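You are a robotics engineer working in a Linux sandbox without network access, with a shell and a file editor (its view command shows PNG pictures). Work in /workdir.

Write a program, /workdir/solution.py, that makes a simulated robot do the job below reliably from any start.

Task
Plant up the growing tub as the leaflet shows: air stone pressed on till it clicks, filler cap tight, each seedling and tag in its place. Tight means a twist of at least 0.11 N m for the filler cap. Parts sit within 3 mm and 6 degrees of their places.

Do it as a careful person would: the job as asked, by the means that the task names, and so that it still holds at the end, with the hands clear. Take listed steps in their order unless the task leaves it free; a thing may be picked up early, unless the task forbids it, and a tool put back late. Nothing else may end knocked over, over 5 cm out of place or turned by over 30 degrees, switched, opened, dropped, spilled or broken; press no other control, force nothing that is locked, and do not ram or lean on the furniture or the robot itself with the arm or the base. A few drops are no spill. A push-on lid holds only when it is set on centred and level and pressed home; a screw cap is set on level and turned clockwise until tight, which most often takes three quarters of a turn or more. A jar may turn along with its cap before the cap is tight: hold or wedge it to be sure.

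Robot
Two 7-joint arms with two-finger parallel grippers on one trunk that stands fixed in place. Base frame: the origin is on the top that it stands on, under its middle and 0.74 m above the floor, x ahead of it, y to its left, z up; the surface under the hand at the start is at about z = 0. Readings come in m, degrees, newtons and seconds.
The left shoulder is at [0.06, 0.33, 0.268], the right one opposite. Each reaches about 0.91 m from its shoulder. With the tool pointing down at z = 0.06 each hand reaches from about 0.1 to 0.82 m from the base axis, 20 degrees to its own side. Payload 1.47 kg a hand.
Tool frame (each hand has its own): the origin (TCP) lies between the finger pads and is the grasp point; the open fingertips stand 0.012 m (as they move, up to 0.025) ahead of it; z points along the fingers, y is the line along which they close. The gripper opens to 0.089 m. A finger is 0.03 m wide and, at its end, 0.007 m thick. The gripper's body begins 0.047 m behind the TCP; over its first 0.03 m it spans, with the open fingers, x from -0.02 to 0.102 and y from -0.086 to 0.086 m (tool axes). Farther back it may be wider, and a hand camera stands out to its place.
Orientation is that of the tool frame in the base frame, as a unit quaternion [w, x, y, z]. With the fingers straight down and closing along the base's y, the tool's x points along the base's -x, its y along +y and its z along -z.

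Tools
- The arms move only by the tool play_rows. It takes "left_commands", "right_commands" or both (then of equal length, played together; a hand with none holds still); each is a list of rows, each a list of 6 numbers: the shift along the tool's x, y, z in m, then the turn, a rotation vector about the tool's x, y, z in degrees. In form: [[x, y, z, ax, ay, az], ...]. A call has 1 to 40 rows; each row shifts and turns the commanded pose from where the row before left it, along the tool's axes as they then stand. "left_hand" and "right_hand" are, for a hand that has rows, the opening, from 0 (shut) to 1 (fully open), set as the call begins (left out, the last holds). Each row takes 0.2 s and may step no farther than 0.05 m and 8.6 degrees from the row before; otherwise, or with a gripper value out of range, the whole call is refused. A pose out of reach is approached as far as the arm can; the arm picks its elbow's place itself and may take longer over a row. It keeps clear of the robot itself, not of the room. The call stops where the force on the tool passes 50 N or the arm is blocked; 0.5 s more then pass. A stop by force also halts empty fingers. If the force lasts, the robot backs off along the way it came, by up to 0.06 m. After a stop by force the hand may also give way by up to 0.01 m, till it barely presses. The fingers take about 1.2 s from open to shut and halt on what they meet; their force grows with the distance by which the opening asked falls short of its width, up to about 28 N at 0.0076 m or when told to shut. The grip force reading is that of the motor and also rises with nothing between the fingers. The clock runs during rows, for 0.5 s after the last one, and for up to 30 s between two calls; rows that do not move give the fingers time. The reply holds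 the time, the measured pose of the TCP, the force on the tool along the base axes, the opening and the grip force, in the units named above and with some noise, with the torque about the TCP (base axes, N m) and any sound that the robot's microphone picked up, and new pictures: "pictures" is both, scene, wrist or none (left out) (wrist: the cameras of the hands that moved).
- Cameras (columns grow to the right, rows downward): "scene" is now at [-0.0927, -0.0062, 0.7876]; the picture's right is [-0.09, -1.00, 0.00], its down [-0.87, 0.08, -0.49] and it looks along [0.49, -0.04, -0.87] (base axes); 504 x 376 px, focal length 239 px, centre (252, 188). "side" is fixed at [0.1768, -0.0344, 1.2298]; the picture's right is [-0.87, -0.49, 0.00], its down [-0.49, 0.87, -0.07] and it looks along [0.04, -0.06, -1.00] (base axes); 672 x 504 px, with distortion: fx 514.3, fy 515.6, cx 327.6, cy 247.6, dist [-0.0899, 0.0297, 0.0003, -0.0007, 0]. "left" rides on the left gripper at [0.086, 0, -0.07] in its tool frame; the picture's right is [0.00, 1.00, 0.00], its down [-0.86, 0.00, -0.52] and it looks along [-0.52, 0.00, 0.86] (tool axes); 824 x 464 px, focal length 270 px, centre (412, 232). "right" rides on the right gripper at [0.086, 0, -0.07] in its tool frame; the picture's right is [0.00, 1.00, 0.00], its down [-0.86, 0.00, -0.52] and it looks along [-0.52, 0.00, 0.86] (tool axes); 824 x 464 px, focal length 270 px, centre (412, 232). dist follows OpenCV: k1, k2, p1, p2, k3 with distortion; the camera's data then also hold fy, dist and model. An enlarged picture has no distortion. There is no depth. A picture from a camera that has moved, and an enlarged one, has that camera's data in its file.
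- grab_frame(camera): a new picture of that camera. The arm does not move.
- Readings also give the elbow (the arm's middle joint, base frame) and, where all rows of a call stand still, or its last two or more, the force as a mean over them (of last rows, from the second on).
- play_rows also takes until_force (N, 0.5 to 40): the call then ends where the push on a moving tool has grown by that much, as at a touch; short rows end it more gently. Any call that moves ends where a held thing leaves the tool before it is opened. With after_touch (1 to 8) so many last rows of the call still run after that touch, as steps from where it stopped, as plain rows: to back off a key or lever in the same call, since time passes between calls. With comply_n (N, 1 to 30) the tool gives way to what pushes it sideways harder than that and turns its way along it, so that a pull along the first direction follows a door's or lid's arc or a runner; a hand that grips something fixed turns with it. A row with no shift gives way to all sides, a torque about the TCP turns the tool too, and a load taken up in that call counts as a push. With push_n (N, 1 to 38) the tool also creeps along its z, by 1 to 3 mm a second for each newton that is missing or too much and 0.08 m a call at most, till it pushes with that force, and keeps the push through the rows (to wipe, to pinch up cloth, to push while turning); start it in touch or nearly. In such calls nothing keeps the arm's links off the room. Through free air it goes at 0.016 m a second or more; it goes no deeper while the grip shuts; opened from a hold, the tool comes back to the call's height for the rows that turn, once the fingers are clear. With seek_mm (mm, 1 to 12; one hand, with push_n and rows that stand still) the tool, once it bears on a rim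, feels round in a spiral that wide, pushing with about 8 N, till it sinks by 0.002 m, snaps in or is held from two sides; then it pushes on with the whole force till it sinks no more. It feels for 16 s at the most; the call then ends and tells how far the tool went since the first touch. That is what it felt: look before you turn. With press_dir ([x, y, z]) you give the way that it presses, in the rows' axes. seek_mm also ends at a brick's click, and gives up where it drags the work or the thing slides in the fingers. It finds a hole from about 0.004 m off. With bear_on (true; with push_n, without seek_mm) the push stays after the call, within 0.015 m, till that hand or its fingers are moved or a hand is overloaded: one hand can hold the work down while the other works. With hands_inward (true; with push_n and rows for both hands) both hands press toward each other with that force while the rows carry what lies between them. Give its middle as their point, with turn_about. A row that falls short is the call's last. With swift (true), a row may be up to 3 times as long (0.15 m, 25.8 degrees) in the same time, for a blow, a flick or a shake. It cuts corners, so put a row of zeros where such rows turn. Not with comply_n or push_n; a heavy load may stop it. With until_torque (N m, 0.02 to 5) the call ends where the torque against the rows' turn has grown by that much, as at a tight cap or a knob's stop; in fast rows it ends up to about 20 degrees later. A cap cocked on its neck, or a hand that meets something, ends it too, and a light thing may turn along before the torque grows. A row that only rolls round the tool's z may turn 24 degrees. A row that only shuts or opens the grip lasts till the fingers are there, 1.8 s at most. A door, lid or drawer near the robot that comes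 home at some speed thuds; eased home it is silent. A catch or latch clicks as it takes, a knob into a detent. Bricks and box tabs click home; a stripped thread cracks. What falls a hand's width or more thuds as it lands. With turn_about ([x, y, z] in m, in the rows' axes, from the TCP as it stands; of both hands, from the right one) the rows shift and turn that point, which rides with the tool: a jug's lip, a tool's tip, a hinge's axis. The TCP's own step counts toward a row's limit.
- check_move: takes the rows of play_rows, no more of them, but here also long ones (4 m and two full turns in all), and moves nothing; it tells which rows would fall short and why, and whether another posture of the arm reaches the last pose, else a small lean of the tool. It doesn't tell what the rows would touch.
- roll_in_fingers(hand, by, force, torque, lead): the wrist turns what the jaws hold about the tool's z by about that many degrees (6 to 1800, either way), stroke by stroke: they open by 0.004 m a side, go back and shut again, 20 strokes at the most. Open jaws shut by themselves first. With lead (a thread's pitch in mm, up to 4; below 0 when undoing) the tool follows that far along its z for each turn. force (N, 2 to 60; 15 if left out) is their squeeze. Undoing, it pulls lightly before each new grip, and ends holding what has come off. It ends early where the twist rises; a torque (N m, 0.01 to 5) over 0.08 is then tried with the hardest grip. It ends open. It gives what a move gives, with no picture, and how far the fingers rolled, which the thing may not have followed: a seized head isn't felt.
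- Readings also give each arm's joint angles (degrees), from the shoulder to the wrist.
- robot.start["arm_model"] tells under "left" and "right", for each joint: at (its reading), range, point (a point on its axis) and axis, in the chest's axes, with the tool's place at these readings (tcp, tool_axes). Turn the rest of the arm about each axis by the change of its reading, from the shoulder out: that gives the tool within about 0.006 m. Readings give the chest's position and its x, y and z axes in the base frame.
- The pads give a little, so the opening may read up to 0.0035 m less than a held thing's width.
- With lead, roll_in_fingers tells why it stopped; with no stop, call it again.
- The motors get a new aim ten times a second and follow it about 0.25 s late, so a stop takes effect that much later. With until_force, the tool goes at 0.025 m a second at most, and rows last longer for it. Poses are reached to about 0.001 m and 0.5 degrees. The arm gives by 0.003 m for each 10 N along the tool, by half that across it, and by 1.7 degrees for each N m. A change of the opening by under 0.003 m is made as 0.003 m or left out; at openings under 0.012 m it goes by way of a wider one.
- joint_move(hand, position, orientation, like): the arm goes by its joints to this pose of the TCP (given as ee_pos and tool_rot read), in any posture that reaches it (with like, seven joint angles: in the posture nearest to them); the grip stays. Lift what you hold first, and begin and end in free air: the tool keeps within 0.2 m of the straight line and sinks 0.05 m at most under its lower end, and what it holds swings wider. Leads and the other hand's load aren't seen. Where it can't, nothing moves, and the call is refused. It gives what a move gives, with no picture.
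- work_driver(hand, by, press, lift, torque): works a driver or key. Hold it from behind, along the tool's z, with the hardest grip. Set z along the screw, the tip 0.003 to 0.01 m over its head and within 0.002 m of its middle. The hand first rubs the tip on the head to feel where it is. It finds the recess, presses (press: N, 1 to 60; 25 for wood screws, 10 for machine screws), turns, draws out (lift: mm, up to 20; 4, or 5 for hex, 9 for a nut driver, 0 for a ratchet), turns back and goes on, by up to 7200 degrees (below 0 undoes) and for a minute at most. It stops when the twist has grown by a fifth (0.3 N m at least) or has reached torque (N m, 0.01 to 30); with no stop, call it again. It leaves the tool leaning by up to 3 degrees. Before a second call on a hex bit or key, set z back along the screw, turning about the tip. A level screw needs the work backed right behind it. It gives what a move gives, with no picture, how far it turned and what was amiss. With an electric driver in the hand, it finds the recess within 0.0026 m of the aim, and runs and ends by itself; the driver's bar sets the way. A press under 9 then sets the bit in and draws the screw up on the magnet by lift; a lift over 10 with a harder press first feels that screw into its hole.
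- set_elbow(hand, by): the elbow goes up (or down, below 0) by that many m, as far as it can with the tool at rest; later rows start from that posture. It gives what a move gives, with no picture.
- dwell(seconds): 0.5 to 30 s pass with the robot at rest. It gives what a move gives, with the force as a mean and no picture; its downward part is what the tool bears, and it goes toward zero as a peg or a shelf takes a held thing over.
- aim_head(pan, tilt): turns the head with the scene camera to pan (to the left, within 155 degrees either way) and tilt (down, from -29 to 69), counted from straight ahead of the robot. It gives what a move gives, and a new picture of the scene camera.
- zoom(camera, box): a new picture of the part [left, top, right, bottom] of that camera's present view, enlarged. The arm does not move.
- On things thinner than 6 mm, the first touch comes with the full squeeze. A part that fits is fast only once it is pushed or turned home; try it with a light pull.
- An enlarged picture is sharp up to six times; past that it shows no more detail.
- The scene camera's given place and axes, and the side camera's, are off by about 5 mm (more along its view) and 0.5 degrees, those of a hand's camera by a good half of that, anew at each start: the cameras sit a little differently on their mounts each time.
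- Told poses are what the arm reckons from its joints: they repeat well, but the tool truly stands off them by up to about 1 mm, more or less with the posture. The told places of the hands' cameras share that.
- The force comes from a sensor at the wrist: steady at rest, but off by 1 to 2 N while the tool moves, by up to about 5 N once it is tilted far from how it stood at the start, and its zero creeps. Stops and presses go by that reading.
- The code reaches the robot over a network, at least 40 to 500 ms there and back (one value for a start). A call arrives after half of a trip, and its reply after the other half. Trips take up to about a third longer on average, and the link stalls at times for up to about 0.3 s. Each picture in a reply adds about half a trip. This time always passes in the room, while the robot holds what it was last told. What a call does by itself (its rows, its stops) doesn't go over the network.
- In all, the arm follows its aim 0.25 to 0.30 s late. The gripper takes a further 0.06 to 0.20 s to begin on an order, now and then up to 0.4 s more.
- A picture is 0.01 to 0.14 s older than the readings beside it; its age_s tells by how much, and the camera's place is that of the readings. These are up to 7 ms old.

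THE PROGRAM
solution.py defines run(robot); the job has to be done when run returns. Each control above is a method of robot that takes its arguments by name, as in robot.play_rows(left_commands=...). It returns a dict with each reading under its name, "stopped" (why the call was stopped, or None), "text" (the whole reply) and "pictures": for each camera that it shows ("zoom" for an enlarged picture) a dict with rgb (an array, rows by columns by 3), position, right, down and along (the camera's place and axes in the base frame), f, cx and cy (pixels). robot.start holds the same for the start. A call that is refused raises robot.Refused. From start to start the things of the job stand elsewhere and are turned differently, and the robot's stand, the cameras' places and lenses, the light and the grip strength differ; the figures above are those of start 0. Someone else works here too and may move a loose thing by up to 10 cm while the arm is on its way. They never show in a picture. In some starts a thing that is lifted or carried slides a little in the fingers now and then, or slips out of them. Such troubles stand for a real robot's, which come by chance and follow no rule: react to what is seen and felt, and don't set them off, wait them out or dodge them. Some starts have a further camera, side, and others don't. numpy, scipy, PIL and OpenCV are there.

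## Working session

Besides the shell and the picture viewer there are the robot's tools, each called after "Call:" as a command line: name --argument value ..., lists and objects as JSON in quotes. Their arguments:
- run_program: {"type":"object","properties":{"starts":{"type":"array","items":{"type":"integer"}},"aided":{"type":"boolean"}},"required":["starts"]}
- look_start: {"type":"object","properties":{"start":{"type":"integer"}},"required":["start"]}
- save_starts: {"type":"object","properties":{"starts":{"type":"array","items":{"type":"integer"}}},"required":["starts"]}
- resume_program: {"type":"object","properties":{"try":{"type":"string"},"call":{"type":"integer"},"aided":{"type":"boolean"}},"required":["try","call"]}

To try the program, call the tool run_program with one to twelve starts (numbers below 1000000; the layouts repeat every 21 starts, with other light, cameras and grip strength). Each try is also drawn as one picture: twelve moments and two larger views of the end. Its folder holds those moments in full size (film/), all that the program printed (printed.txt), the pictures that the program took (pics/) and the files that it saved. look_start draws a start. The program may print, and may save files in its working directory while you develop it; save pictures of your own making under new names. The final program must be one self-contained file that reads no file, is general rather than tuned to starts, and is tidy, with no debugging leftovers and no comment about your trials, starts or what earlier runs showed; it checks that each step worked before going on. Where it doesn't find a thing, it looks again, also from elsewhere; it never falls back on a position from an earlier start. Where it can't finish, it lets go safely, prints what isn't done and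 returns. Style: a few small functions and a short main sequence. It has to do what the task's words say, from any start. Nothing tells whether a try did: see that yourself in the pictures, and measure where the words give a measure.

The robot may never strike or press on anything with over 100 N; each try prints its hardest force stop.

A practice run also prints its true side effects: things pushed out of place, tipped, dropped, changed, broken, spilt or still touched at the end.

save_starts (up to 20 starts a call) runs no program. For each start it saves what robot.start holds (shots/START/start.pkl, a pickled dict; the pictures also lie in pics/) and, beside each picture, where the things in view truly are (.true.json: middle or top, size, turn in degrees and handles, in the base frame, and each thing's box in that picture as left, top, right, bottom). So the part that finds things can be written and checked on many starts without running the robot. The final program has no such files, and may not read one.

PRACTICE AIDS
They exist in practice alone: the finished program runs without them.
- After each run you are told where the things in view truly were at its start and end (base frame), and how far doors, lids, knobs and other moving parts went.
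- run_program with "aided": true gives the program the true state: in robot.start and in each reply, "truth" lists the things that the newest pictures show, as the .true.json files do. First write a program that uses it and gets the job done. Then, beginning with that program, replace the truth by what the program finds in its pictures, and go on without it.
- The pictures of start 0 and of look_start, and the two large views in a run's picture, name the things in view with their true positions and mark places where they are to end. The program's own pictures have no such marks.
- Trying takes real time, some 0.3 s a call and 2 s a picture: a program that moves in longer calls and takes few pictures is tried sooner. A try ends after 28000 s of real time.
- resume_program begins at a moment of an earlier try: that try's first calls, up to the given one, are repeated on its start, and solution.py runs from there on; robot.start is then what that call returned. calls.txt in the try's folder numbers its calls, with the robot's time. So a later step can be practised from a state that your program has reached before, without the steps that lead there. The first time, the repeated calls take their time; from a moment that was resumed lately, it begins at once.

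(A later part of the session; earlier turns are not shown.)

View /workdir/runs/045_start114/film.png

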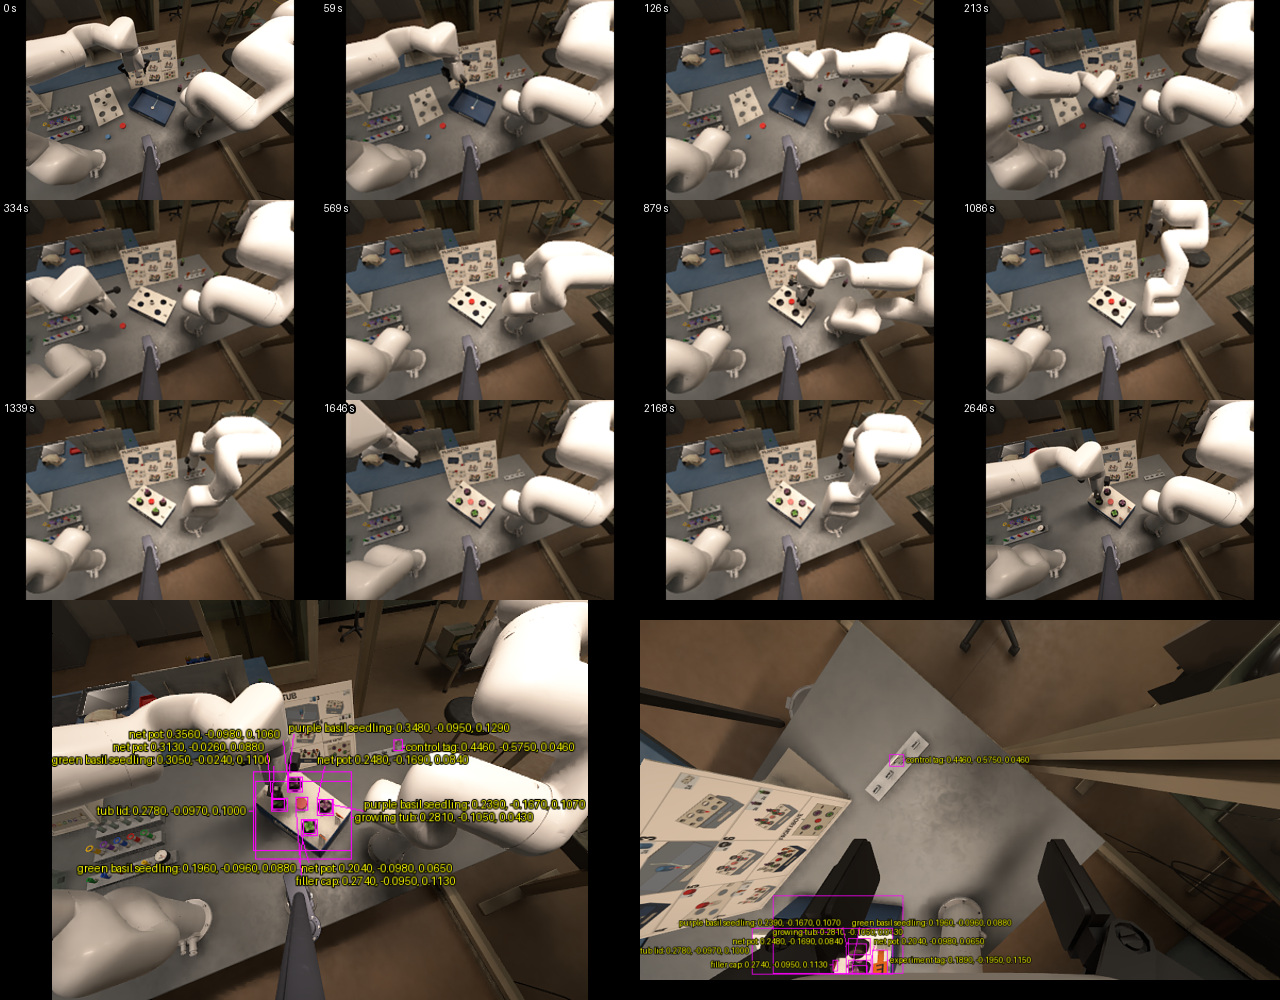

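```bash
cd /workdir; cat src/a_head* src/b_kinds* src/c_arm*
```

```text
"""Plant up the growing tub: air stone, lid, filler cap, net pots, seedlings and tags.

Lengths are in metres, angles in degrees, and poses are 4 x 4 matrices in the base frame.
"""
import itertools
import warnings
from collections import Counter
from contextlib import suppress
from dataclasses import dataclass, replace

import cv2
import numpy as np
from numpy.linalg import inv, norm
from scipy.linalg import null_space
from scipy.optimize import least_squares
from scipy.sparse.csgraph import dijkstra
from scipy.spatial.transform import Rotation


class Setback(Exception):
    """A step did not work out as planned."""


class Refusal(Setback):
    """A move could not be made, so nothing was touched."""


# ---------------------------------------------------------------- geometry

def pose(x=0.0, y=0.0, z=0.0, yaw=0.0, pitch=0.0, roll=0.0):
    T = np.eye(4)
    T[:3, :3] = Rotation.from_euler("ZYX", [yaw, pitch, roll], degrees=True).as_matrix()
    T[:3, 3] = x, y, z
    return T


def moved(T, points):
    return points @ np.swapaxes(T[..., :3, :3], -1, -2) + T[..., None, :3, 3]


def at_height(T, z):
    T = T.copy()
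    T[..., 2, 3] = z
    return T


def unit(vectors):
    return vectors / norm(vectors, axis=-1, keepdims=True).clip(1e-12)


def heading(vector):
    return np.degrees(np.arctan2(vector[..., 1], vector[..., 0]))


def wrapped(angle, period=360):
    return (angle + period / 2) % period - period / 2


def apart(A, B):
    """Distance between two poses, seen from above."""
    return norm(A[:2, 3] - B[:2, 3])


def tilt(T):
    return np.degrees(np.arccos(np.clip(T[2, 2], -1, 1)))


def ring(radius, z, x=0.0, y=0.0, count=40):
    a = np.linspace(0, 2 * np.pi, count, endpoint=False)
    return np.c_[x + radius * np.cos(a), y + radius * np.sin(a), np.full(count, z)]


def slab(half_x, half_y, *heights, x=0.0, y=0.0):
    corners = itertools.product((x - half_x, x + half_x), (y - half_y, y + half_y), heights)
    return np.array(list(corners))


def block(T, half_x, half_y, top, radius=0.0, x=0.0, y=0.0):
    """An upright obstacle: a rectangle in the frame T, grown by a radius."""
    centre = (T @ pose(x, y))[:3, 3]
    return [centre[0], centre[1], np.radians(heading(T[:3, 0])), half_x, half_y, radius, centre[2] + top]


def clearance(centres, radii, blocks):
    """Least distance from each set of spheres to the blocks."""
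    x, y, turn, half_x, half_y, radius, top = np.array(blocks, np.float32).T
    c = centres.astype(np.float32)[..., None]
    dx, dy = c[..., 0, :] - x, c[..., 1, :] - y
    u = np.abs(dx * np.cos(turn) + dy * np.sin(turn)) - half_x
    v = np.abs(dy * np.cos(turn) - dx * np.sin(turn)) - half_y
    side = np.hypot(u.clip(0), v.clip(0)) + np.maximum(u, v).clip(None, 0) - radius
    above = c[..., 2, :] - top
    distance = np.hypot(side.clip(0), above.clip(0)) + np.maximum(side, above).clip(None, 0)
    return (distance.min(-1) - radii).min(-1)


def spacing(centres, radii, other_centres, other_radii):
    """Least distance between two sets of spheres, for each posture."""
    return (norm(centres[:, :, None] - other_centres[:, None], axis=-1) - other_radii - radii[:, None]).min((1, 2))


def ground_gap(places, blocks):
    """How far each place is from the nearest block, seen from above."""
    return clearance(places[:, None] * [1, 1, 0] - [0, 0, 1], 0, blocks)


def silhouette(body, eye, count):
    """Points spread along the outline that an eye sees of a body of convex pieces, and their tangents."""
    pieces = body.reshape(-1, *body.shape[-2:])
    back = unit(unit(eye - pieces).mean((0, 1)))
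    across = null_space([back])[:, 0]

    def flat(points):
        return (points - eye) @ np.c_[across, np.cross(back, across)] / ((eye - points) @ back)[:, None]

    hulls = [piece[cv2.convexHull(np.float32(flat(piece)), returnPoints=False)[:, 0]] for piece in pieces]
    corners, sides = np.vstack(hulls), np.vstack([np.roll(hull, -1, 0) - hull for hull in hulls])
    ends = np.cumsum(norm(sides, axis=1))
    way = (np.arange(count) + 0.5) / count * ends[-1]
    side = np.searchsorted(ends, way)
    tangents = unit(sides[side])
    points = corners[side] + sides[side] - tangents * (ends[side] - way)[:, None]
    bare = np.ones(count, bool)
    for hull in hulls:
        inward = unit(np.cross(hull - eye, hull - np.roll(hull, -1, 0)))
        bare &= ((points - eye) @ inward.T).min(1) < 1e-4
    return points[bare], tangents[bare]


def rim(shape, width, count=24):
    """Pairs of points just inside and just outside a shape's outline."""
    places, tangents = silhouette(shape, np.array([0, 0, 99]), count)
    outward = np.cross(tangents, [0, 0, 1])
    inside = places - min(width, np.ptp(places, axis=0)[:2].min() / 2) * outward
    return np.stack([inside, inside + 2 * width * outward], 1)


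# ---------------------------------------------------------------- the parts

@dataclass(eq=False)
class Kind:
    """What is known of a part, in its own frame (origin under its middle).

    mark: how to spot it from above: hue, height, contrast and the point pairs that show it.
    outlines: convex bodies, each with the hue in which it stands out.
    solids: the arguments of block() that cover it.
    yaws: the turns in which it looks different.
    width, grip_height: where the fingertips take it.
    rests: the tilts at which it can come to rest.
    sign: what tells its ends apart: a hue, points that show it and points that don't.
    tone: its log colour, relative to the bench's grey.
    """
    name: str
    mark: tuple
    outlines: list
    solids: list
    yaws: tuple = (0,)
    width: float = 0.0
    grip_height: float = 0.0
    rests: tuple = (0,)
    sign: tuple = None
    tone: tuple = None

    @property
    def round(self):
        return len(self.yaws) == 1

    @property
    def height(self):
        return max(solid[2] for solid in self.solids)

    @property
    def radius(self):
        return norm(self.outlines[0][0][..., :2], axis=-1).max()


def turned(*profile):
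    return np.vstack([ring(radius, z) for radius, z in profile])


CORNERS = list(itertools.product((1, -1), (1, -1)))
HOLES = [(0.066 * i, 0.043 * j) for i, j in CORNERS]
SLOTS = [(0.122 * i, 0.043 * j) for i, j in CORNERS]
HALF_TURN = tuple(range(0, 180, 4))
FRONT = rim(slab(0.21, 0.025, 0, y=0.017), 0.009, 48)
PLUG = [(turned((0.0145, 0.0043), (0.0172, 0.0442)), "dark")]
BLADE = [(np.array([slab(0.007, 0.0011, 0, 0.038), slab(0.015, 0.0011, 0.038, 0.068)]), None)]

TUB = Kind("tub", ("blue", 0.07, 0.25, rim(slab(0.147, 0.092, 0), 0.015, 36)),
           [(slab(0.145, 0.09, 0, 0.084), "blue"), (turned((0.0112, 0.006), (0.0112, 0.018)), "pale")],
           [(0.145, 0.09, 0.003)] + [(0.145, 0.003, 0.085, 0, 0, y) for y in (-0.087, 0.087)]
           + [(0.003, 0.09, 0.085, 0, x, 0) for x in (-0.142, 0.142)], HALF_TURN)
LID = Kind("lid", ("bright", 0.015, 0.3, np.vstack([rim(slab(0.145, 0.09, 0), 0.007, 28)]
                                                   + [rim(ring(0.0223, 0, *hole), -0.007, 4) for hole in HOLES])),
           [(slab(0.145, 0.09, 0.014), "bright")] + [(ring(0.0223, 0.014, *hole), "dark") for hole in HOLES]
           + [(slab(0.0075, 0.0016, 0.029, x=x, y=y), "dark") for x, y in SLOTS],
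           [(0.145, 0.09, 0), (0, 0, 0.04, 0.016)], HALF_TURN, 0.032, 0.02)
LEAFLET = Kind("leaflet", ("pale", 0.015, 0.2, FRONT[FRONT[:, 1, 1] < 0.04]),
               [(np.vstack([slab(0.21, 0, 0.004), slab(0.21, 0, 0.264, y=0.15)]), None)],
               [(0.212, 0.095 - y / 2, 1.73 * y + 0.035, 0, 0, 0.095 + y / 2) for y in np.arange(0, 0.15, 0.017)],
               tuple(range(-110, -69, 2)))
HOLDER = Kind("tag holder", ("bright", 0.015, 0.2, rim(slab(0.095, 0.0215, 0), 0.006, 32)),
              [(slab(0.095, 0.0215, 0.012), "bright")], [(0.095, 0.0215, 0.028)], HALF_TURN)
STONE = Kind("air stone", ("blue", 0.015, 0.5, rim(ring(0.0155, 0), 0.007)),
             [(turned((0.0144, 0), (0.0144, 0.028), (0.009, 0.031)), "blue")], [(0, 0, 0.03, 0.015)],
             (0,), 0.0285, 0.012, (0, 90, 180), ("dark", ring(0.002, 0), ring(0.009, 0)), (-0.7, -0.35, -0.1))
CAP = Kind("filler cap", ("red", 0.015, 0.6, rim(ring(0.02, 0), 0.006)),
           [(turned((0.0197, 0.001), (0.0197, 0.0185)), "red")], [(0, 0, 0.018, 0.02)],
           (0,), 0.0396, 0.005, (0, 90, 180), ("dark", ring(0.014, 0), ring(0.018, 0)), (0.25, -0.68, -0.72))
POT = Kind("net pot", ("dark", 0.03, 0.6, rim(ring(0.027, 0), 0.007)),
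           [(np.array([turned((0.0165, 0), (0.022, 0.027)), turned((0.0256, 0.027), (0.0256, 0.0368))]), "dark")],
           [(0, 0, 0.036, 0.026)], (0,), 0.049, 0.027, (0, 74, 180), None, (-1.35, -1.4, -1.4))
GREEN, PURPLE = (Kind(f"{colour} seedling", (colour, 0.07, 0.17, rim(ring(0.018, 0), 0.011)), PLUG,
                      [(0, 0, 0.078, 0.019)], (0,), 0.0336, 0.032, (0, 86),
                      (colour, turned((0.009, 0.066), (0.009, 0.074)), ring(0.005, 0.02)), (-1.05, -1.22, -1.37))
                 for colour in ("green", "purple"))
ORANGE, WHITE = TAGS = [Kind(f"{colour} tag", (name, 0.053, 0.45, rim(slab(0.015, 0.0011, 0), 0.006)), BLADE,
                             [(0.015, 0.002, 0.068)], HALF_TURN, 0.0023, 0.048, (0, 90, 78), None, tone)
                        for colour, name, tone in (("orange", "red", (-0.15, -0.75, -1.35)), ("white", "bright", (0.1, 0.1, 0.05)))]


def resting(kind):
    """For each way in which a part can rest: the kind with the mark that it then has, and its pose over the ground."""
    for angle in kind.rests:
        tipped = pose(pitch=angle) @ pose(yaw=90 * (kind in TAGS and angle == 90))
        points = moved(tipped, kind.outlines[0][0]).reshape(-1, 3)
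        frame = pose(*-points.mean(0)[:2], -points[:, 2].min()) @ tipped
        body, name = moved(frame, kind.outlines[0][0]), kind.outlines[0][1] or kind.mark[0]
        fallen = replace(kind, mark=(name, body[..., 2].mean(), 0.45, rim(body, 0.005)),
                         yaws=range(0, 360, 15) if angle < 180 else (0,))
        yield (fallen, frame) if angle else (kind, pose())


@dataclass(eq=False)
class Thing:
    """A part in the room, or a seat for one, placed relative to the thing that carries it."""
    kind: Kind
    offset: np.ndarray
    base: "Thing" = None
    away: bool = False
    mishaps: int = 0

    @property
    def pose(self):
        return self.base.pose @ self.offset if self.base else self.offset

    @property
    def middle(self):
        return (self.pose @ pose(z=self.kind.height / 2))[:3, 3]

    @property
    def body(self):
        return moved(self.pose, self.kind.outlines[0][0]).reshape(-1, 3)

    @property
    def upright(self):
        return tilt(self.pose) < 1

    @property
    def flat(self):
        return self.kind in TAGS and abs(self.pose[2, 1]) > 0.88

    def spun(self, turn):
        """The same, turned about the vertical through its middle; for what nothing carries."""
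        return replace(self, offset=pose(*self.middle, turn) @ pose(*-self.middle) @ self.offset)

    def fills(self, seat):
        off = self.middle - seat.middle
        return self.kind is seat.kind and not self.away and tilt(self.pose) < 6 and norm(off) < 0.004 and off[2] < 0.0015

    def blocks(self):
        if self.away or self.kind is POT and self.base:
            return []
        if self.upright:
            return [block(self.pose, *solid) for solid in self.kind.solids]
        centre, size, turn = cv2.minAreaRect(np.float32(self.body[:, :2]))
        return [block(pose(*centre, 0, turn), size[0] / 2, size[1] / 2, self.body[:, 2].max())]


# ---------------------------------------------------------------- arms

FULL_GAP = 0.089
HOVER = 0.25
TUCKED = ([-35, 0, 125, 0, 90], [-10, 0, 95, 0, 95])
EASY_RANGE = np.array([[-170, -110, -170, 15, -170, -90, -160], [170, 110, 170, 184, 170, 170, 160]])
STILL = [0.0] * 6
HAND_BODY = [(0.045, 0, -0.04, 0.016), (0.086, 0, -0.07, 0.027), (0.068, 0, -0.105, 0.03), (0.04, 0, -0.14, 0.035),
             (0, 0, -0.14, 0.05)]


def tip_length(gap):
    """How far the fingertips stand ahead of the grasp point."""
    return np.sqrt(0.055 ** 2 - (gap / 2 - 0.01) ** 2) - 0.03


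def finger_spheres(gap):
    """Rows of x, y, z and radius that cover the fingers, in the tool frame."""
    tip, half = tip_length(gap), gap / 2
    finger = [(x, half + 0.004, tip - 0.004, 0.005) for x in (-0.011, 0, 0.011)]
    finger += [(x, half + 0.007, tip - back, 0.009) for x in (-0.008, 0.008) for back in (0.017, 0.031)]
    finger += [(0, half + 0.008, tip - 0.05, 0.019), (0, 0.75 * half + 0.028, tip - 0.077, 0.026), (0, 0.03, -0.1, 0.042)]
    return np.array(finger + [(x, -y, z, r) for x, y, z, r in finger])


class Arm:
    """One arm: its kinematics, its latest readings and its basic moves."""

    def __init__(self, robot, side, readings):
        self.robot, self.side, self.readings = robot, side, readings
        model, chest = robot.start["arm_model"][side], np.array(robot.start["chest position"])
        self.zero, self.limits = np.array(model["at"]), np.array(model["range"])
        self.points = np.array(model["point"]) + chest
        self.axes = np.array(model["axis"]) / norm(model["axis"], axis=1)[:, None]
        self.home = pose(*(model["tcp"] + chest))
        self.home[:3, :3] = Rotation.from_matrix(np.array(model["tool_axes"]).T).as_matrix()
        self.foot = pose(*self.points[0, :2])
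        self.inward = -np.sign(self.foot[1, 3])
        self.rest = self.read("joint angles")
        self.links = self.cover_links()
        self.mount, self.grey = np.zeros(6), np.zeros(3)
        self.hover, self.load, self.snags, self.clicked = HOVER, [], [], False

    def cover_links(self):
        """For each link up to the wrist, rows of x, y, z and radius at the model's posture."""
        _, shoulder, top, elbow, _, wrist, flange = self.points
        up, out, bend = top - shoulder, -self.inward * self.axes, self.home[:3, 2]
        back = self.axes[4] * (self.axes[4] @ (elbow - wrist))
        links = [[(shoulder, 0.06)],
                 [(shoulder + share * up - 0.07 * out[1], 0.056) for share in (0, 0.17, 0.34)]
                 + [(shoulder + share * up, 0.056) for share in (0.45, 0.62, 0.8)],
                 [(elbow, 0.058), (elbow - 0.035 * out[3], 0.056), (shoulder + 0.92 * up, 0.056)]
                 + [(shoulder + 0.96 * up - 0.028 * out[3], 0.052)],
                 [(elbow + 0.068 * out[3], 0.067), ((elbow + wrist + 0.8 * back) / 2 + 0.068 * out[3], 0.06)]
                 + [(wrist + 0.8 * back + 0.05 * out[3], 0.054)] + [(wrist + share * back, 0.052) for share in (0.75, 0.6, 0.45)],
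                 [(wrist + share * back + side * out[5], 0.044) for share, side in ((0.35, 0.045), (0.18, 0.07), (0, 0.068))],
                 [(wrist, 0.056), (flange - 0.125 * bend, 0.052), (flange - 0.07 * bend, 0.052), (flange - 0.02 * bend, 0.052)]]
        return [np.array([[*centre, radius] for centre, radius in link]) for link in links]

    def read(self, name):
        return np.array(self.readings[f"{self.side}_{name}"], float)

    @property
    def tool(self):
        T = pose(*self.read("ee_pos"))
        T[:3, :3] = Rotation.from_quat(np.roll(self.read("tool_rot"), -1)).as_matrix()
        return T

    def frames(self, Q):
        """How each link has moved from the model's posture, for rows of joint angles."""
        turns = np.tile(np.eye(4), (7, len(Q), 1, 1))
        for turn, point, axis, angle in zip(turns, self.points, self.axes, (Q - self.zero).T):
            turn[:, :3, :3] = Rotation.from_rotvec(angle[:, None] * axis, degrees=True).as_matrix()
            turn[:, :3, 3] = point - turn[:, :3, :3] @ point
        return np.array(list(itertools.accumulate(turns, np.matmul)))

    def forward(self, q):
        return self.frames(q[None])[6, 0] @ self.home

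    def inverse(self, goals, Q):
        """Joint angles near Q for the goal poses, and whether each is reached."""
        for _ in range(25):
            frames = self.frames(Q).swapaxes(0, 1)
            T, axes = frames[:, 6] @ self.home, (frames[..., :3, :3] @ self.axes[..., None])[..., 0]
            places = moved(frames, self.points[:, None])[:, :, 0]
            turn = Rotation.from_matrix(goals[:, :3, :3] @ T[:, :3, :3].transpose(0, 2, 1)).as_rotvec()
            error = np.hstack([goals[:, :3, 3] - T[:, :3, 3], 0.3 * turn])
            J = np.concatenate([np.cross(axes, T[:, None, :3, 3] - places), 0.3 * axes], 2)
            damped = J.transpose(0, 2, 1) @ J + 1e-4 * np.eye(6)
            step = np.degrees(J @ np.linalg.solve(damped, error[..., None]))[..., 0]
            step /= np.maximum(1, np.abs(step).max(1) / 20)[:, None]
            Q = np.clip(Q + step, self.limits[:, 0] + 3, self.limits[:, 1] - 3)
        return Q, norm(error, axis=1) < 0.001

    def guess(self, goals, swing):
        """Elbow-up joint angles to start a search from, with the elbow swung aside."""
        bearing = heading(goals[:, :3, 3] - self.foot[:3, 3])
        Q = np.tile([0.0, -30, 0, 140, 0, 70, 0], (len(goals), 1))
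        Q[:, 0] = self.axes[0, 2] * bearing + swing
        Q[:, 2] -= swing
        Q[:, 6] = self.axes[0, 2] * wrapped(bearing - 90 - heading(goals[:, :3, 1]))
        return Q

    def spheres(self, Q, gap, load=()):
        """Spheres that cover the links, then the hand and a load: centres, radii, count of links."""
        frames, hand = self.frames(Q), np.vstack([finger_spheres(gap), HAND_BODY, *load])
        frames[6] = frames[6] @ self.home
        centres = [moved(frame, rows[:, :3]) for frame, rows in zip(frames, self.links + [hand])]
        radii = np.vstack(self.links + [hand])[:, 3]
        return np.concatenate(centres, 1), radii, len(radii) - len(hand)

    def call(self, control, **arguments):
        try:
            reply = getattr(self.robot, control)(**arguments)
        except self.robot.Refused as refusal:
            raise Refusal(f"the {self.side} arm refused a move: {refusal}") from refusal
        self.readings.update(reply)
        self.clicked |= "heard: snap" in reply["text"]
        if "left the tool" in str(reply.get("stopped")):
            raise Setback(f"something slipped out of the {self.side} hand")
        return reply

    def play(self, rows, gap=None, **options):
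        if gap is not None:
            options[f"{self.side}_hand"] = float(np.clip(gap / FULL_GAP, 0, 1))
        return self.call("play_rows", **{f"{self.side}_commands": rows}, **options)

    def slide(self, goal, step=0.04, **options):
        """Move the tool on a straight line."""
        start = self.tool
        shift = goal[:3, 3] - start[:3, 3]
        turn = Rotation.from_matrix(start[:3, :3].T @ goal[:3, :3]).as_rotvec(degrees=True)
        count = int(np.clip(np.ceil(max(norm(shift) / step, norm(turn) / 8)), 1, 39))
        frames = start[:3, :3] @ Rotation.from_rotvec(np.outer(np.arange(count), turn / count), True).as_matrix()
        rows = [[*map(float, R.T @ shift / count), *map(float, turn / count)] for R in frames]
        return self.play(rows + [STILL], **options)

    def lower(self, goal, gap=None, force=4, step=0.01):
        """Line up over a goal, then sink till it is reached or touched. Returns the height left."""
        self.slide(at_height(goal, self.tool[2, 3]), gap=gap)
        self.slide(goal, step, until_force=force)
        return self.tool[2, 3] - goal[2, 3]

    def reach(self, goal, gap=None, slack=0.003):
        """Sink to a goal in free air. A place where that fails is shunned from then on."""
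        if self.lower(goal, gap) > slack:
            self.snags.append(goal)
            raise Setback(f"something is in the way of the {self.side} hand")

    def rise(self):
        """Go straight back up to the height at which the hand arrived, gently at first."""
        for height, step in ((min(self.hover, self.tool[2, 3] + 0.03), 0.006), (self.hover, 0.025)):
            if height > self.tool[2, 3] + 0.002:
                self.slide(at_height(self.tool, height), step)

    def press(self, force, rows, **options):
        """Push straight down for the time of so many rows."""
        self.play([STILL] * rows, push_n=force, press_dir=(-self.tool[2, :3]).tolist(), **options)

    def touch_down(self, goal, gap):
        """Sink to a goal on a surface, and stay lightly pressed on it."""
        self.reach(pose(z=0.003) @ goal, gap)
        self.press(4, 14)
        self.slide(pose(z=-0.0015) @ self.tool)

    def let_go(self, gap):
        self.load = []
        if self.read("finger_gap") < gap:
            self.play([STILL] * 2, gap=gap)
        self.rise()

    def swing(self, q):
        """Move by the joints to a posture."""
        T = self.forward(q)
        quaternion = np.roll(Rotation.from_matrix(T[:3, :3]).as_quat(), 1)
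        reply = self.call("joint_move", hand=self.side, position=T[:3, 3].tolist(),
                          orientation=quaternion.tolist(), like=q.tolist())
        if reply["stopped"]:
            raise Setback(f"the {self.side} arm was stopped on its way")
        self.hover = T[2, 3]
```

```bash
cd /workdir; cat src/h_steps*
```

```text
# ---------------------------------------------------------------- handling

NEAR = 0.042
PATIENCE = 30
NUDGES = [(0, 0), *ring(0.002, 0, count=6)[[0, 3, 1, 4, 2, 5]]]


def holds(carry):
    return abs(carry.arm.read("finger_gap") - carry.width) < min(0.005, 0.6 * carry.width)


def check_hold(carry):
    if not holds(carry):
        raise Setback(f"the {carry.seat.kind.name} is not in the fingers")


def grip_seen(carry, view):
    """The grip as the picture shows it: the part may have slid between the fingers."""
    kind, tool = carry.seat.kind, carry.arm.tool
    if kind in TAGS:
        spread = [0, 0.001, 0, 0, 0, 0] if carry.width == kind.width else [0.002, 0.001, 0.001, 0, 4, 2]
    else:
        spread = [0.001] * 3 + [2 * (kind is LID)] * 2 + [0]
    outlines = [(body, None) for body, _ in kind.outlines]
    T, shares = fit([view], outlines, tool @ inv(carry.grip), spread, 0.006, axes=tool)
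    NOTE("in hand", Thing(kind, tool @ inv(carry.grip)), T, shares)
    if kind is LID and not shares[0] > 0.7:
        raise Setback("the lid has shifted in the fingers")
    return inv(T) @ tool if shares[0] > 0.7 else carry.grip


def take(room, thing, carry):
    """Go down over a thing, measuring it on the way, and take hold of it."""
    arm, kind, views = carry.arm, thing.kind, []
    room.travel(arm, carry.first)
    top = kind.height - kind.grip_height if thing.upright else 0.03
    for rise in (0.06, 0.02):
        arm.reach(pose(z=top + rise) @ thing.pose @ carry.grip, carry.gap)
        views.append(room.look(arm))
        locate(room, thing.base or thing, views)
    if thing.flat:
        arm.touch_down(thing.pose @ carry.grip, carry.width + 0.007)
    else:
        arm.reach(thing.pose @ carry.grip)
    arm.play([STILL], gap=0)
    check_hold(carry)
    footprint = silhouette(kind.outlines[0][0], np.array([0, 0, 99]), 24)[0] * [1, 1, 0]
    arm.load = [np.c_[moved(inv(carry.grip), footprint), np.full(len(footprint), 0.01)]]


def settle(arm, seat, grip):
    """Let a held thing down gently. Where it catches, press lightly, then try a little aside, and last feel round."""
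    kind = seat.kind
    home = (seat.pose @ grip)[2, 3] + (0.02 if not seat.base else 0.009 if kind in TAGS else PROUD.get(kind, 0) + 0.003)
    for nudge in NUDGES:
        if arm.lower(pose(z=-0.01) @ seat.pose @ pose(*nudge) @ grip, force=2.5, step=0.00125) < 0.001:
            raise Setback(f"the {kind.name} finds nothing to rest on")
        NOTE("short", seat, arm.tool @ inv(grip))
        if pressed := seat.base and arm.tool[2, 3] > home - 0.008 * (kind in TAGS):
            arm.press(8, 12)
            NOTE("short", seat, arm.tool @ inv(grip))
        seated = arm.tool[2, 3] < home
        if pressed or not seated:
            arm.slide(pose(z=0.0045) @ arm.tool, 0.002)
        if seated:
            return
    arm.press(10, 2, seek_mm=4)
    NOTE("short", seat, arm.tool @ inv(grip))
    if arm.tool[2, 3] > home + 0.002:
        raise Setback(f"the {kind.name} does not go into its place")


def bring(room, carry):
    """Carry the held thing over its seat, measure both, and set it in."""
    arm, seat, views = carry.arm, carry.seat, []
    arm.rise()
    room.travel(arm, carry.last)
    for near in (False, True):
        check_hold(carry)
        views.append(room.look(arm))
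        grip = grip_seen(carry, views[-1])
        if seat.base and seat.kind is not LID:
            in_front = [Thing(seat.kind, arm.tool @ inv(grip))] + [part for part in room.things if part.base is seat.base]
            views[-1].screens = [solid for part in in_front if part.kind is not TUB for solid in part.blocks()]
            locate(room, seat.base, views)
        if not near:
            arm.reach(pose(z=NEAR) @ seat.pose @ grip, slack=0.02)
    arm.clicked = False
    settle(arm, seat, grip)
    check_hold(carry)


def press_home(arm):
    for force in (22, 32):
        arm.press(force, 12)
        if arm.clicked:
            return
    raise Setback("the air stone did not click")


def screw_tight(arm):
    """Turn the cap till the torque is reached. A cap that jams early or never tightens is undone again."""
    rolled, tight = 0, False
    while not tight and rolled < 1500:
        reply = arm.call("roll_in_fingers", hand=arm.side, by=900, force=20, torque=0.2, lead=3)
        rolled, tight = rolled + max(float(reply["fingers rolled"]), 100), "torque asked for" in reply["text"]
        NOTE("rolled", rolled, arm.tool[2, 3] * 1000)
    if not tight or rolled < 400:
        arm.call("roll_in_fingers", hand=arm.side, by=-min(rolled + 200, 1000), force=20, lead=-3)
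        raise Setback("the filler cap did not screw down")


def put_back(room, thing, carry):
    """Take a thing that is still held back to where it came from, or else set it down gently."""
    try:
        check_hold(carry)
        bring(room, carry)
    except Setback:
        if holds(carry):
            carry.arm.lower(at_height(carry.arm.tool, 0.02), force=3)
    thing.offset, thing.base = carry.arm.tool @ inv(carry.grip), None


def check_seat(room, arm, thing, fallen):
    """Look whether a thing sits as it was put; in doubt, look more closely how it lies."""
    view = room.look(arm)
    if thing.kind is LID:
        T, shares = fit([view], LID.outlines, thing.pose, [0.01, 0.01, 0.005, 4, 2, 2])
        NOTE("check", thing, T, shares)
        if not (shares[0] > 0.7 and abs(T[2, 3] - thing.pose[2, 3]) < 0.003 and tilt(T) < 1.2):
            raise Setback("the lid does not sit level")
        return
    score, T = likeness(thing, [view], SNUG)
    NOTE("check", thing, T, score)
    if (fallen or score < 0.62) and not identify(room, thing, [thing.pose]):
        raise Setback(f"the {thing.kind.name} is not where it was put")


def transfer(room, thing, carry):
    """Make one carry, fasten what needs it, let go and check the result."""
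    arm, seat = carry.arm, carry.seat
    fasten = seat.base and {STONE: press_home, CAP: screw_tight}.get(thing.kind)
    if seat.base and thing.kind is LID:
        locate(room, seat.base, look_around(room, arm, seat.pose @ pose(z=0.07)))
    try:
        take(room, thing, carry)
        origin, thing.away = replace(thing), True
        bring(room, carry)
        if fasten:
            fasten(arm)
    except Setback:
        if arm.load:
            put_back(room, thing, replace(carry, seat=origin, last=carry.first))
        raise
    finally:
        arm.let_go(carry.width + NARROW)
    thing.offset, thing.base, thing.away = seat.offset, seat.base, False
    if not fasten:
        check_seat(room, arm, thing, not origin.upright)


def shove(room, thing, arm, posture, tool, shift):
    """Push a thing into the open with shut fingers, or drag it if it is flat, and see how it lies then."""
    room.travel(arm, posture)
    try:
        (arm.touch_down if thing.flat else arm.reach)(tool, gap=0)
        arm.slide(pose(*shift) @ arm.tool, 0.01, until_force=15 if thing.flat else 8)
        thing.offset = at_height(pose(*(arm.tool - tool)[:3, 3]), 0) @ thing.offset
        if not thing.flat:
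            arm.slide(pose(*-0.008 * unit(shift)) @ arm.tool, 0.004)
    finally:
        arm.rise()
    if not identify(room, thing, [thing.pose]):
        raise Setback(f"the {thing.kind.name} is not where it was pushed")


def advance(room, seat):
    """Find what is lost, or else bring a part nearer to a seat. After a setback, the parts concerned count as lost."""
    spare = [thing for thing in room.all(seat.kind) if not thing.away and not any(map(thing.fills, room.job))]
    if room.in_doubt or not spare:
        return regroup(room, seat.kind)
    thing = min(spare, key=lambda thing: (thing.mishaps // 3, thing.upright, apart(thing.pose, seat.pose)))
    try:
        carry = plan(room, thing, seat)
        hemmed_in = carry.score < -0.015 + 0.004 * thing.mishaps and not thing.base
        if clearing := hemmed_in and plan_clearing(room, thing):
            NOTE("CLEAR", clearing[0].kind.name, clearing[1].seat.pose[:2, 3], clearing[1].score * 1000)
            return transfer(room, *clearing)
        if push := hemmed_in and plan_shove(room, thing):
            NOTE("SHOVE", thing.kind.name, push[0].side, push[3], carry.score * 1000)
            return shove(room, thing, *push)
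        if not carry.arm:
            raise Setback(f"no hand can take the {thing.kind.name} to its place")
        NOTE("CARRY", thing.kind.name, carry.arm.side, tilt(thing.pose), "->", tilt(carry.seat.pose), "lean", 180 - tilt(thing.pose @ carry.grip), 180 - tilt(carry.seat.pose @ carry.grip), carry.score * 1000, (carry.gap - carry.width) * 1000)
        transfer(room, thing, carry)
    except Setback as setback:
        thing.mishaps += 1
        room.in_doubt = True
        for part in [thing] + [pot for pot in room.all(POT) if apart(pot.pose, seat.pose) < 0.01]:
            part.away |= not isinstance(setback, Refusal)
        raise


def open_seat(room):
    """The first seat of the job that is not filled. Once the lid is on, the tub is measured by its lid."""
    for seat in room.job:
        thing = next((thing for thing in room.things if thing.fills(seat)), None)
        if thing is None:
            return seat
        if thing.kind is LID and not seat.base.base:
            thing.offset, thing.base = seat.pose, None
            seat.base.offset, seat.base.base = inv(seat.offset), thing
    return None


def plant(room):
    """Work through the job in its order, by stopovers and through setbacks."""
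    effort = Counter()
    while seat := open_seat(room):
        if effort[seat] > PATIENCE:
            raise Setback(f"the {seat.kind.name} could not be put in its place")
        try:
            advance(room, seat)
            effort[seat] += 1
        except Setback as setback:
            print("SETBACK", setback)
            effort[seat] += 3


def start(room):
    for _ in range(4):
        try:
            room.make_way()
            return survey(room)
        except Setback as setback:
            print("SETBACK", setback)
    raise Setback("the parts could not be found")


def run(robot):
    warnings.simplefilter("ignore", RuntimeWarning)
    room = Room(robot)
    try:
        start(room)
        plant(room)
    except Setback as setback:
        undone = [seat.kind.name for seat in room.job if not any(thing.fills(seat) for thing in room.things)]
        print(f"Stopped: {setback}. Not done: {', '.join(undone) or 'the whole job'}.")
    for arm in room.arms:
        with suppress(Setback):
            room.rest(arm)
    REC.grab_frame(camera="scene")
```

```bash
cd /workdir; wc -l runs/045_start114/notes.txt; grep -nE "^ *(6[2-9][0-9]|7[0-9][0-9])" runs/045_start114/notes.txt | cut -c1-220 | head -150
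```

```text
315 runs/045_start114/notes.txt
```

```bash
cd /workdir; sed -n 150,250p runs/045_start114/notes.txt | cut -c1-230
```

```text
[523] CARRY green seedling right 0.0 -> 0.0 lean 0.0 0.0 14.32 26.0
[528] locate green seedling d=[ 1.1 -0.   0. ] -0.7/0.0 [0.8764]
[531] locate green seedling d=[-0.3  0.   0. ] 0.1/0.0 [0.8764 0.8876]
[539] in hand green seedling d=[-0.1 -0.4  1. ] -0.0/0.2 [0.9326]
[539] locate lid d=[0.2 1.5 0. ] -0.2/0.0 [0.9286]
[542] in hand green seedling d=[-0.1 -0.4  0.8] 0.0/0.2 [0.9213]
[542] locate lid d=[-0.  -0.2  0. ] 0.1/0.0 [0.9365 0.6522]
     [544] t=1219.0 play_rows the force on the tool changed by as much as w []
[544] short green seedling d=[0.2 0.  1.9] -0.0/0.2
[548] check green seedling d=[2.8 1.5 0. ] -0.1/3.1 0.92
[548] CARRY purple seedling right 0.0 -> 0.0 lean 0.0 0.0 14.35 26.0
[552] locate purple seedling d=[-2.3 -0.4  0. ] 0.4/0.0 [0.8315]
[555] locate purple seedling d=[-0.2  0.2  0. ] 0.1/0.0 [0.8427 0.9101]
[562] in hand purple seedling d=[-0.4  0.1  1.7] -0.0/0.2 [0.9101]
[562] locate lid d=[-0.8 -0.3  0. ] 0.2/0.0 [0.8543]
[565] in hand purple seedling d=[-0.2 -0.3  1.4] 0.0/0.2 [0.8989]
[565] locate lid d=[-0.5 -0.1  0. ] -0.0/0.0 [0.8242 0.7121]
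     [567] t=1265.7 play_rows the force on the tool changed by as much as w []
[567] short purple seedling d=[0.3 0.2 2.9] 0.1/0.2
[571] check purple seedling d=[ 2.9 -0.8  0.1] -0.0/2.8 0.94
[571] CARRY green seedling right 0.0 -> 0.0 lean 0.0 0.0 14.32 26.0
[575] locate green seedling d=[-2.3  0.   0. ] 0.1/0.0 [0.8876]
[578] locate green seedling d=[-0.2  0.2  0. ] -0.3/0.0 [0.8652 0.8876]
[585] in hand green seedling d=[0.2 0.7 1.9] 0.0/0.1 [0.9213]
[585] locate lid d=[ 0.7 -0.2  0. ] -0.0/0.0 [0.9641]
[588] in hand green seedling d=[ 0.1 -0.   1.6] -0.0/0.3 [0.8989]
[588] locate lid d=[-0.2 -0.5  0. ] -0.1/0.0 [0.9109 0.724 ]
     [590] t=1313.6 play_rows the force on the tool changed by as much as w []
[590] short green seedling d=[0.7 0.4 2.7] -0.1/0.3
[594] check green seedling d=[-0.8 -3.   0.4] 0.0/5.4 0.71
[594] CARRY orange tag right 0.0 -> 0.0 lean 0.0 0.0 13.57 26.0
[598] locate tag holder d=[-2.1 -0.3  0. ] -0.1/0.0 [0.9885]
[601] locate tag holder d=[-0.1  0.2  0. ] 0.0/0.0 [0.9885 0.9639]
[608] in hand orange tag d=[ 0.3 -0.4  0. ] 0.0/0.1 [0.8876]
[608] locate lid d=[-1.1  0.8  0. ] 0.2/0.0 [0.8923]
[611] in hand orange tag d=[ 0.2 -0.3  0. ] -0.0/0.1 [0.9326]
[611] locate lid d=[ 0.  -0.3  0. ] -0.1/0.0 [0.9223 0.8668]
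     [613] t=1356.8 play_rows the force on the tool changed by as much as w []
[613] short orange tag d=[-0.6  0.4  0. ] -0.0/0.3
[617] check orange tag d=[1.6 1.7 0.1] 4.4/3.7 0.73
[617] CARRY orange tag right 0.0 -> 0.0 lean 0.0 0.0 13.76 26.0
[621] locate tag holder d=[-1.  -0.4  0. ] 0.3/0.0 [0.9717]
[624] locate tag holder d=[-0.1 -0.9  0. ] -0.0/0.0 [0.9717 0.859 ]
[631] in hand orange tag d=[ 0.2 -0.2  0. ] 0.0/0.3 [0.8387]
[631] locate lid d=[-0.   0.4  0. ] 0.3/0.0 [0.6852]
[634] in hand orange tag d=[ 0.1 -0.2 -0. ] 0.0/0.2 [0.8913]
[634] locate lid d=[-0.3 -0.   0. ] 0.0/0.0 [0.6481 0.5319]
     [636] t=1400.3 play_rows the force on the tool changed by as much as w []
[636] short orange tag d=[ 0.6 -0.3 10.2] -0.1/0.5
[637] short orange tag d=[ 1.4  0.6 -0.4] -0.0/0.5
[642] check orange tag d=[ 1.9 -5.1  0.1] -0.7/5.3 0.89
[642] CARRY white tag right 0.0 -> 0.0 lean 0.0 0.0 13.67 26.0
[646] locate tag holder d=[ 0.1  0.7 -0. ] -0.2/0.0 [1.]
[649] locate tag holder d=[-0.1  0.1  0. ] 0.0/0.0 [1.     0.9798]
[656] in hand white tag d=[ 0.2 -0.2  0. ] 0.0/0.4 [0.913]
[656] locate lid d=[ 0.2 -1.2  0. ] 0.0/0.0 [0.98]
[659] in hand white tag d=[ 0.2 -0.3 -0. ] 0.0/0.4 [0.8523]
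[659] locate lid d=[-0.2 -0.1  0. ] 0.0/0.0 [0.98   0.9235]
     [661] t=1449.3 play_rows the force on the tool changed by as much as w []
[661] short white tag d=[ 0.8  0.  -0.6] -0.1/0.3
[665] check white tag d=[-2.6  3.6  0.3] 10.0/6.7 0.61
[686] identify white tag d=[-1.6  1.3  0.3] 0.6/6.8 0.94 6 lid
[686] CARRY white tag left 6.79 -> 0.0 lean 6.77 0.63 13.37 26.0
[691] locate lid d=[0.3 0.8 0. ] -0.4/0.0 [0.9726]
[694] locate lid d=[-0. -0.  0.] 0.0/0.0 [0.9926 0.9554]
[701] in hand white tag d=[ 0.2 -0.3 -0. ] -0.0/0.3 [0.4762]
[701] locate lid d=[-0.4  3.3  0. ] 0.0/0.0 [0.2976]
[703] in hand white tag d=[-0.1  0.1  0. ] -0.0/6.6 [0.5698]
[703] locate lid d=[1.5 1.1 0. ] -0.2/0.0 [0.4046]
[706] in hand white tag d=[-0.1  0.1  0. ] 0.0/6.7 [0.5116]
[706] locate lid d=[-0.3  0.4  0. ] 0.2/0.0 [0.3846 0.3645]
     [708] t=1555.5 play_rows the force on the tool changed by as much as w []
[708] short white tag d=[-0.3 -0.5 42. ] -0.5/6.9
[709] short white tag d=[ 0.4 -1.2 42. ] -0.6/6.8
     [712] t=1562.6 play_rows the force on the tool changed by as much as w []
[712] short white tag d=[-1.  -0.5 44. ] -0.1/7.2
[713] short white tag d=[-0.8 -1.7 43.2] -0.1/7.0
     [716] t=1569.6 play_rows the force on the tool changed by as much as w []
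[716] short white tag d=[ 0.8  0.6 45.8] 0.3/6.5
[717] short white tag d=[ 1.1  0.4 44.9] 0.3/6.5
     [720] t=1576.8 play_rows the force on the tool changed by as much as w []
[720] short white tag d=[ 1.   0.1 46.4] 0.3/7.2
[721] short white tag d=[ 0.8 -1.2 45.2] 0.2/7.1
     [724] t=1583.9 play_rows the force on the tool changed by as much as w []
[724] short white tag d=[ 0.1  0.7 46.3] -0.3/6.5
[725] short white tag d=[ 0.8  0.2 45.3] -0.3/6.5
     [728] t=1591.0 play_rows the force on the tool changed by as much as w []
[728] short white tag d=[ 1.5  0.2 47.6] 0.2/7.0
[729] short white tag d=[ 2.3 -0.5 46.1] 0.3/7.0
     [732] t=1598.3 play_rows the force on the tool changed by as much as w []
[732] short white tag d=[-1.4  0.5 46.4] -0.3/6.5
[733] short white tag d=[-0.6  0.4 44.9] -0.2/6.3
[735] short white tag d=[-3.9 -2.  43.7] -0.5/5.6
     [737] t=1622.3 play_rows the force on the tool changed by as much as w []
SETBACK the lid is not where it was
     [765] t=1671.2 play_rows the force on the tool changed by as much as w []
     [779] t=1701.6 play_rows the force on the tool changed by as much as w []
[782] identify white tag d=[  90.5 -106.6 -133.2] -165.1/0.0 0.53 6 
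[803] identify white tag d=[-104.8  -16.1  -26. ] 102.2/84.4 0.53 6 
[826] identify white tag d=[-241.8    0.4  -22.9] 32.0/92.2 0.59 6 
[847] identify white tag d=[-183.9 -180.7  -43.1] -19.3/90.0 0.64 6 
```

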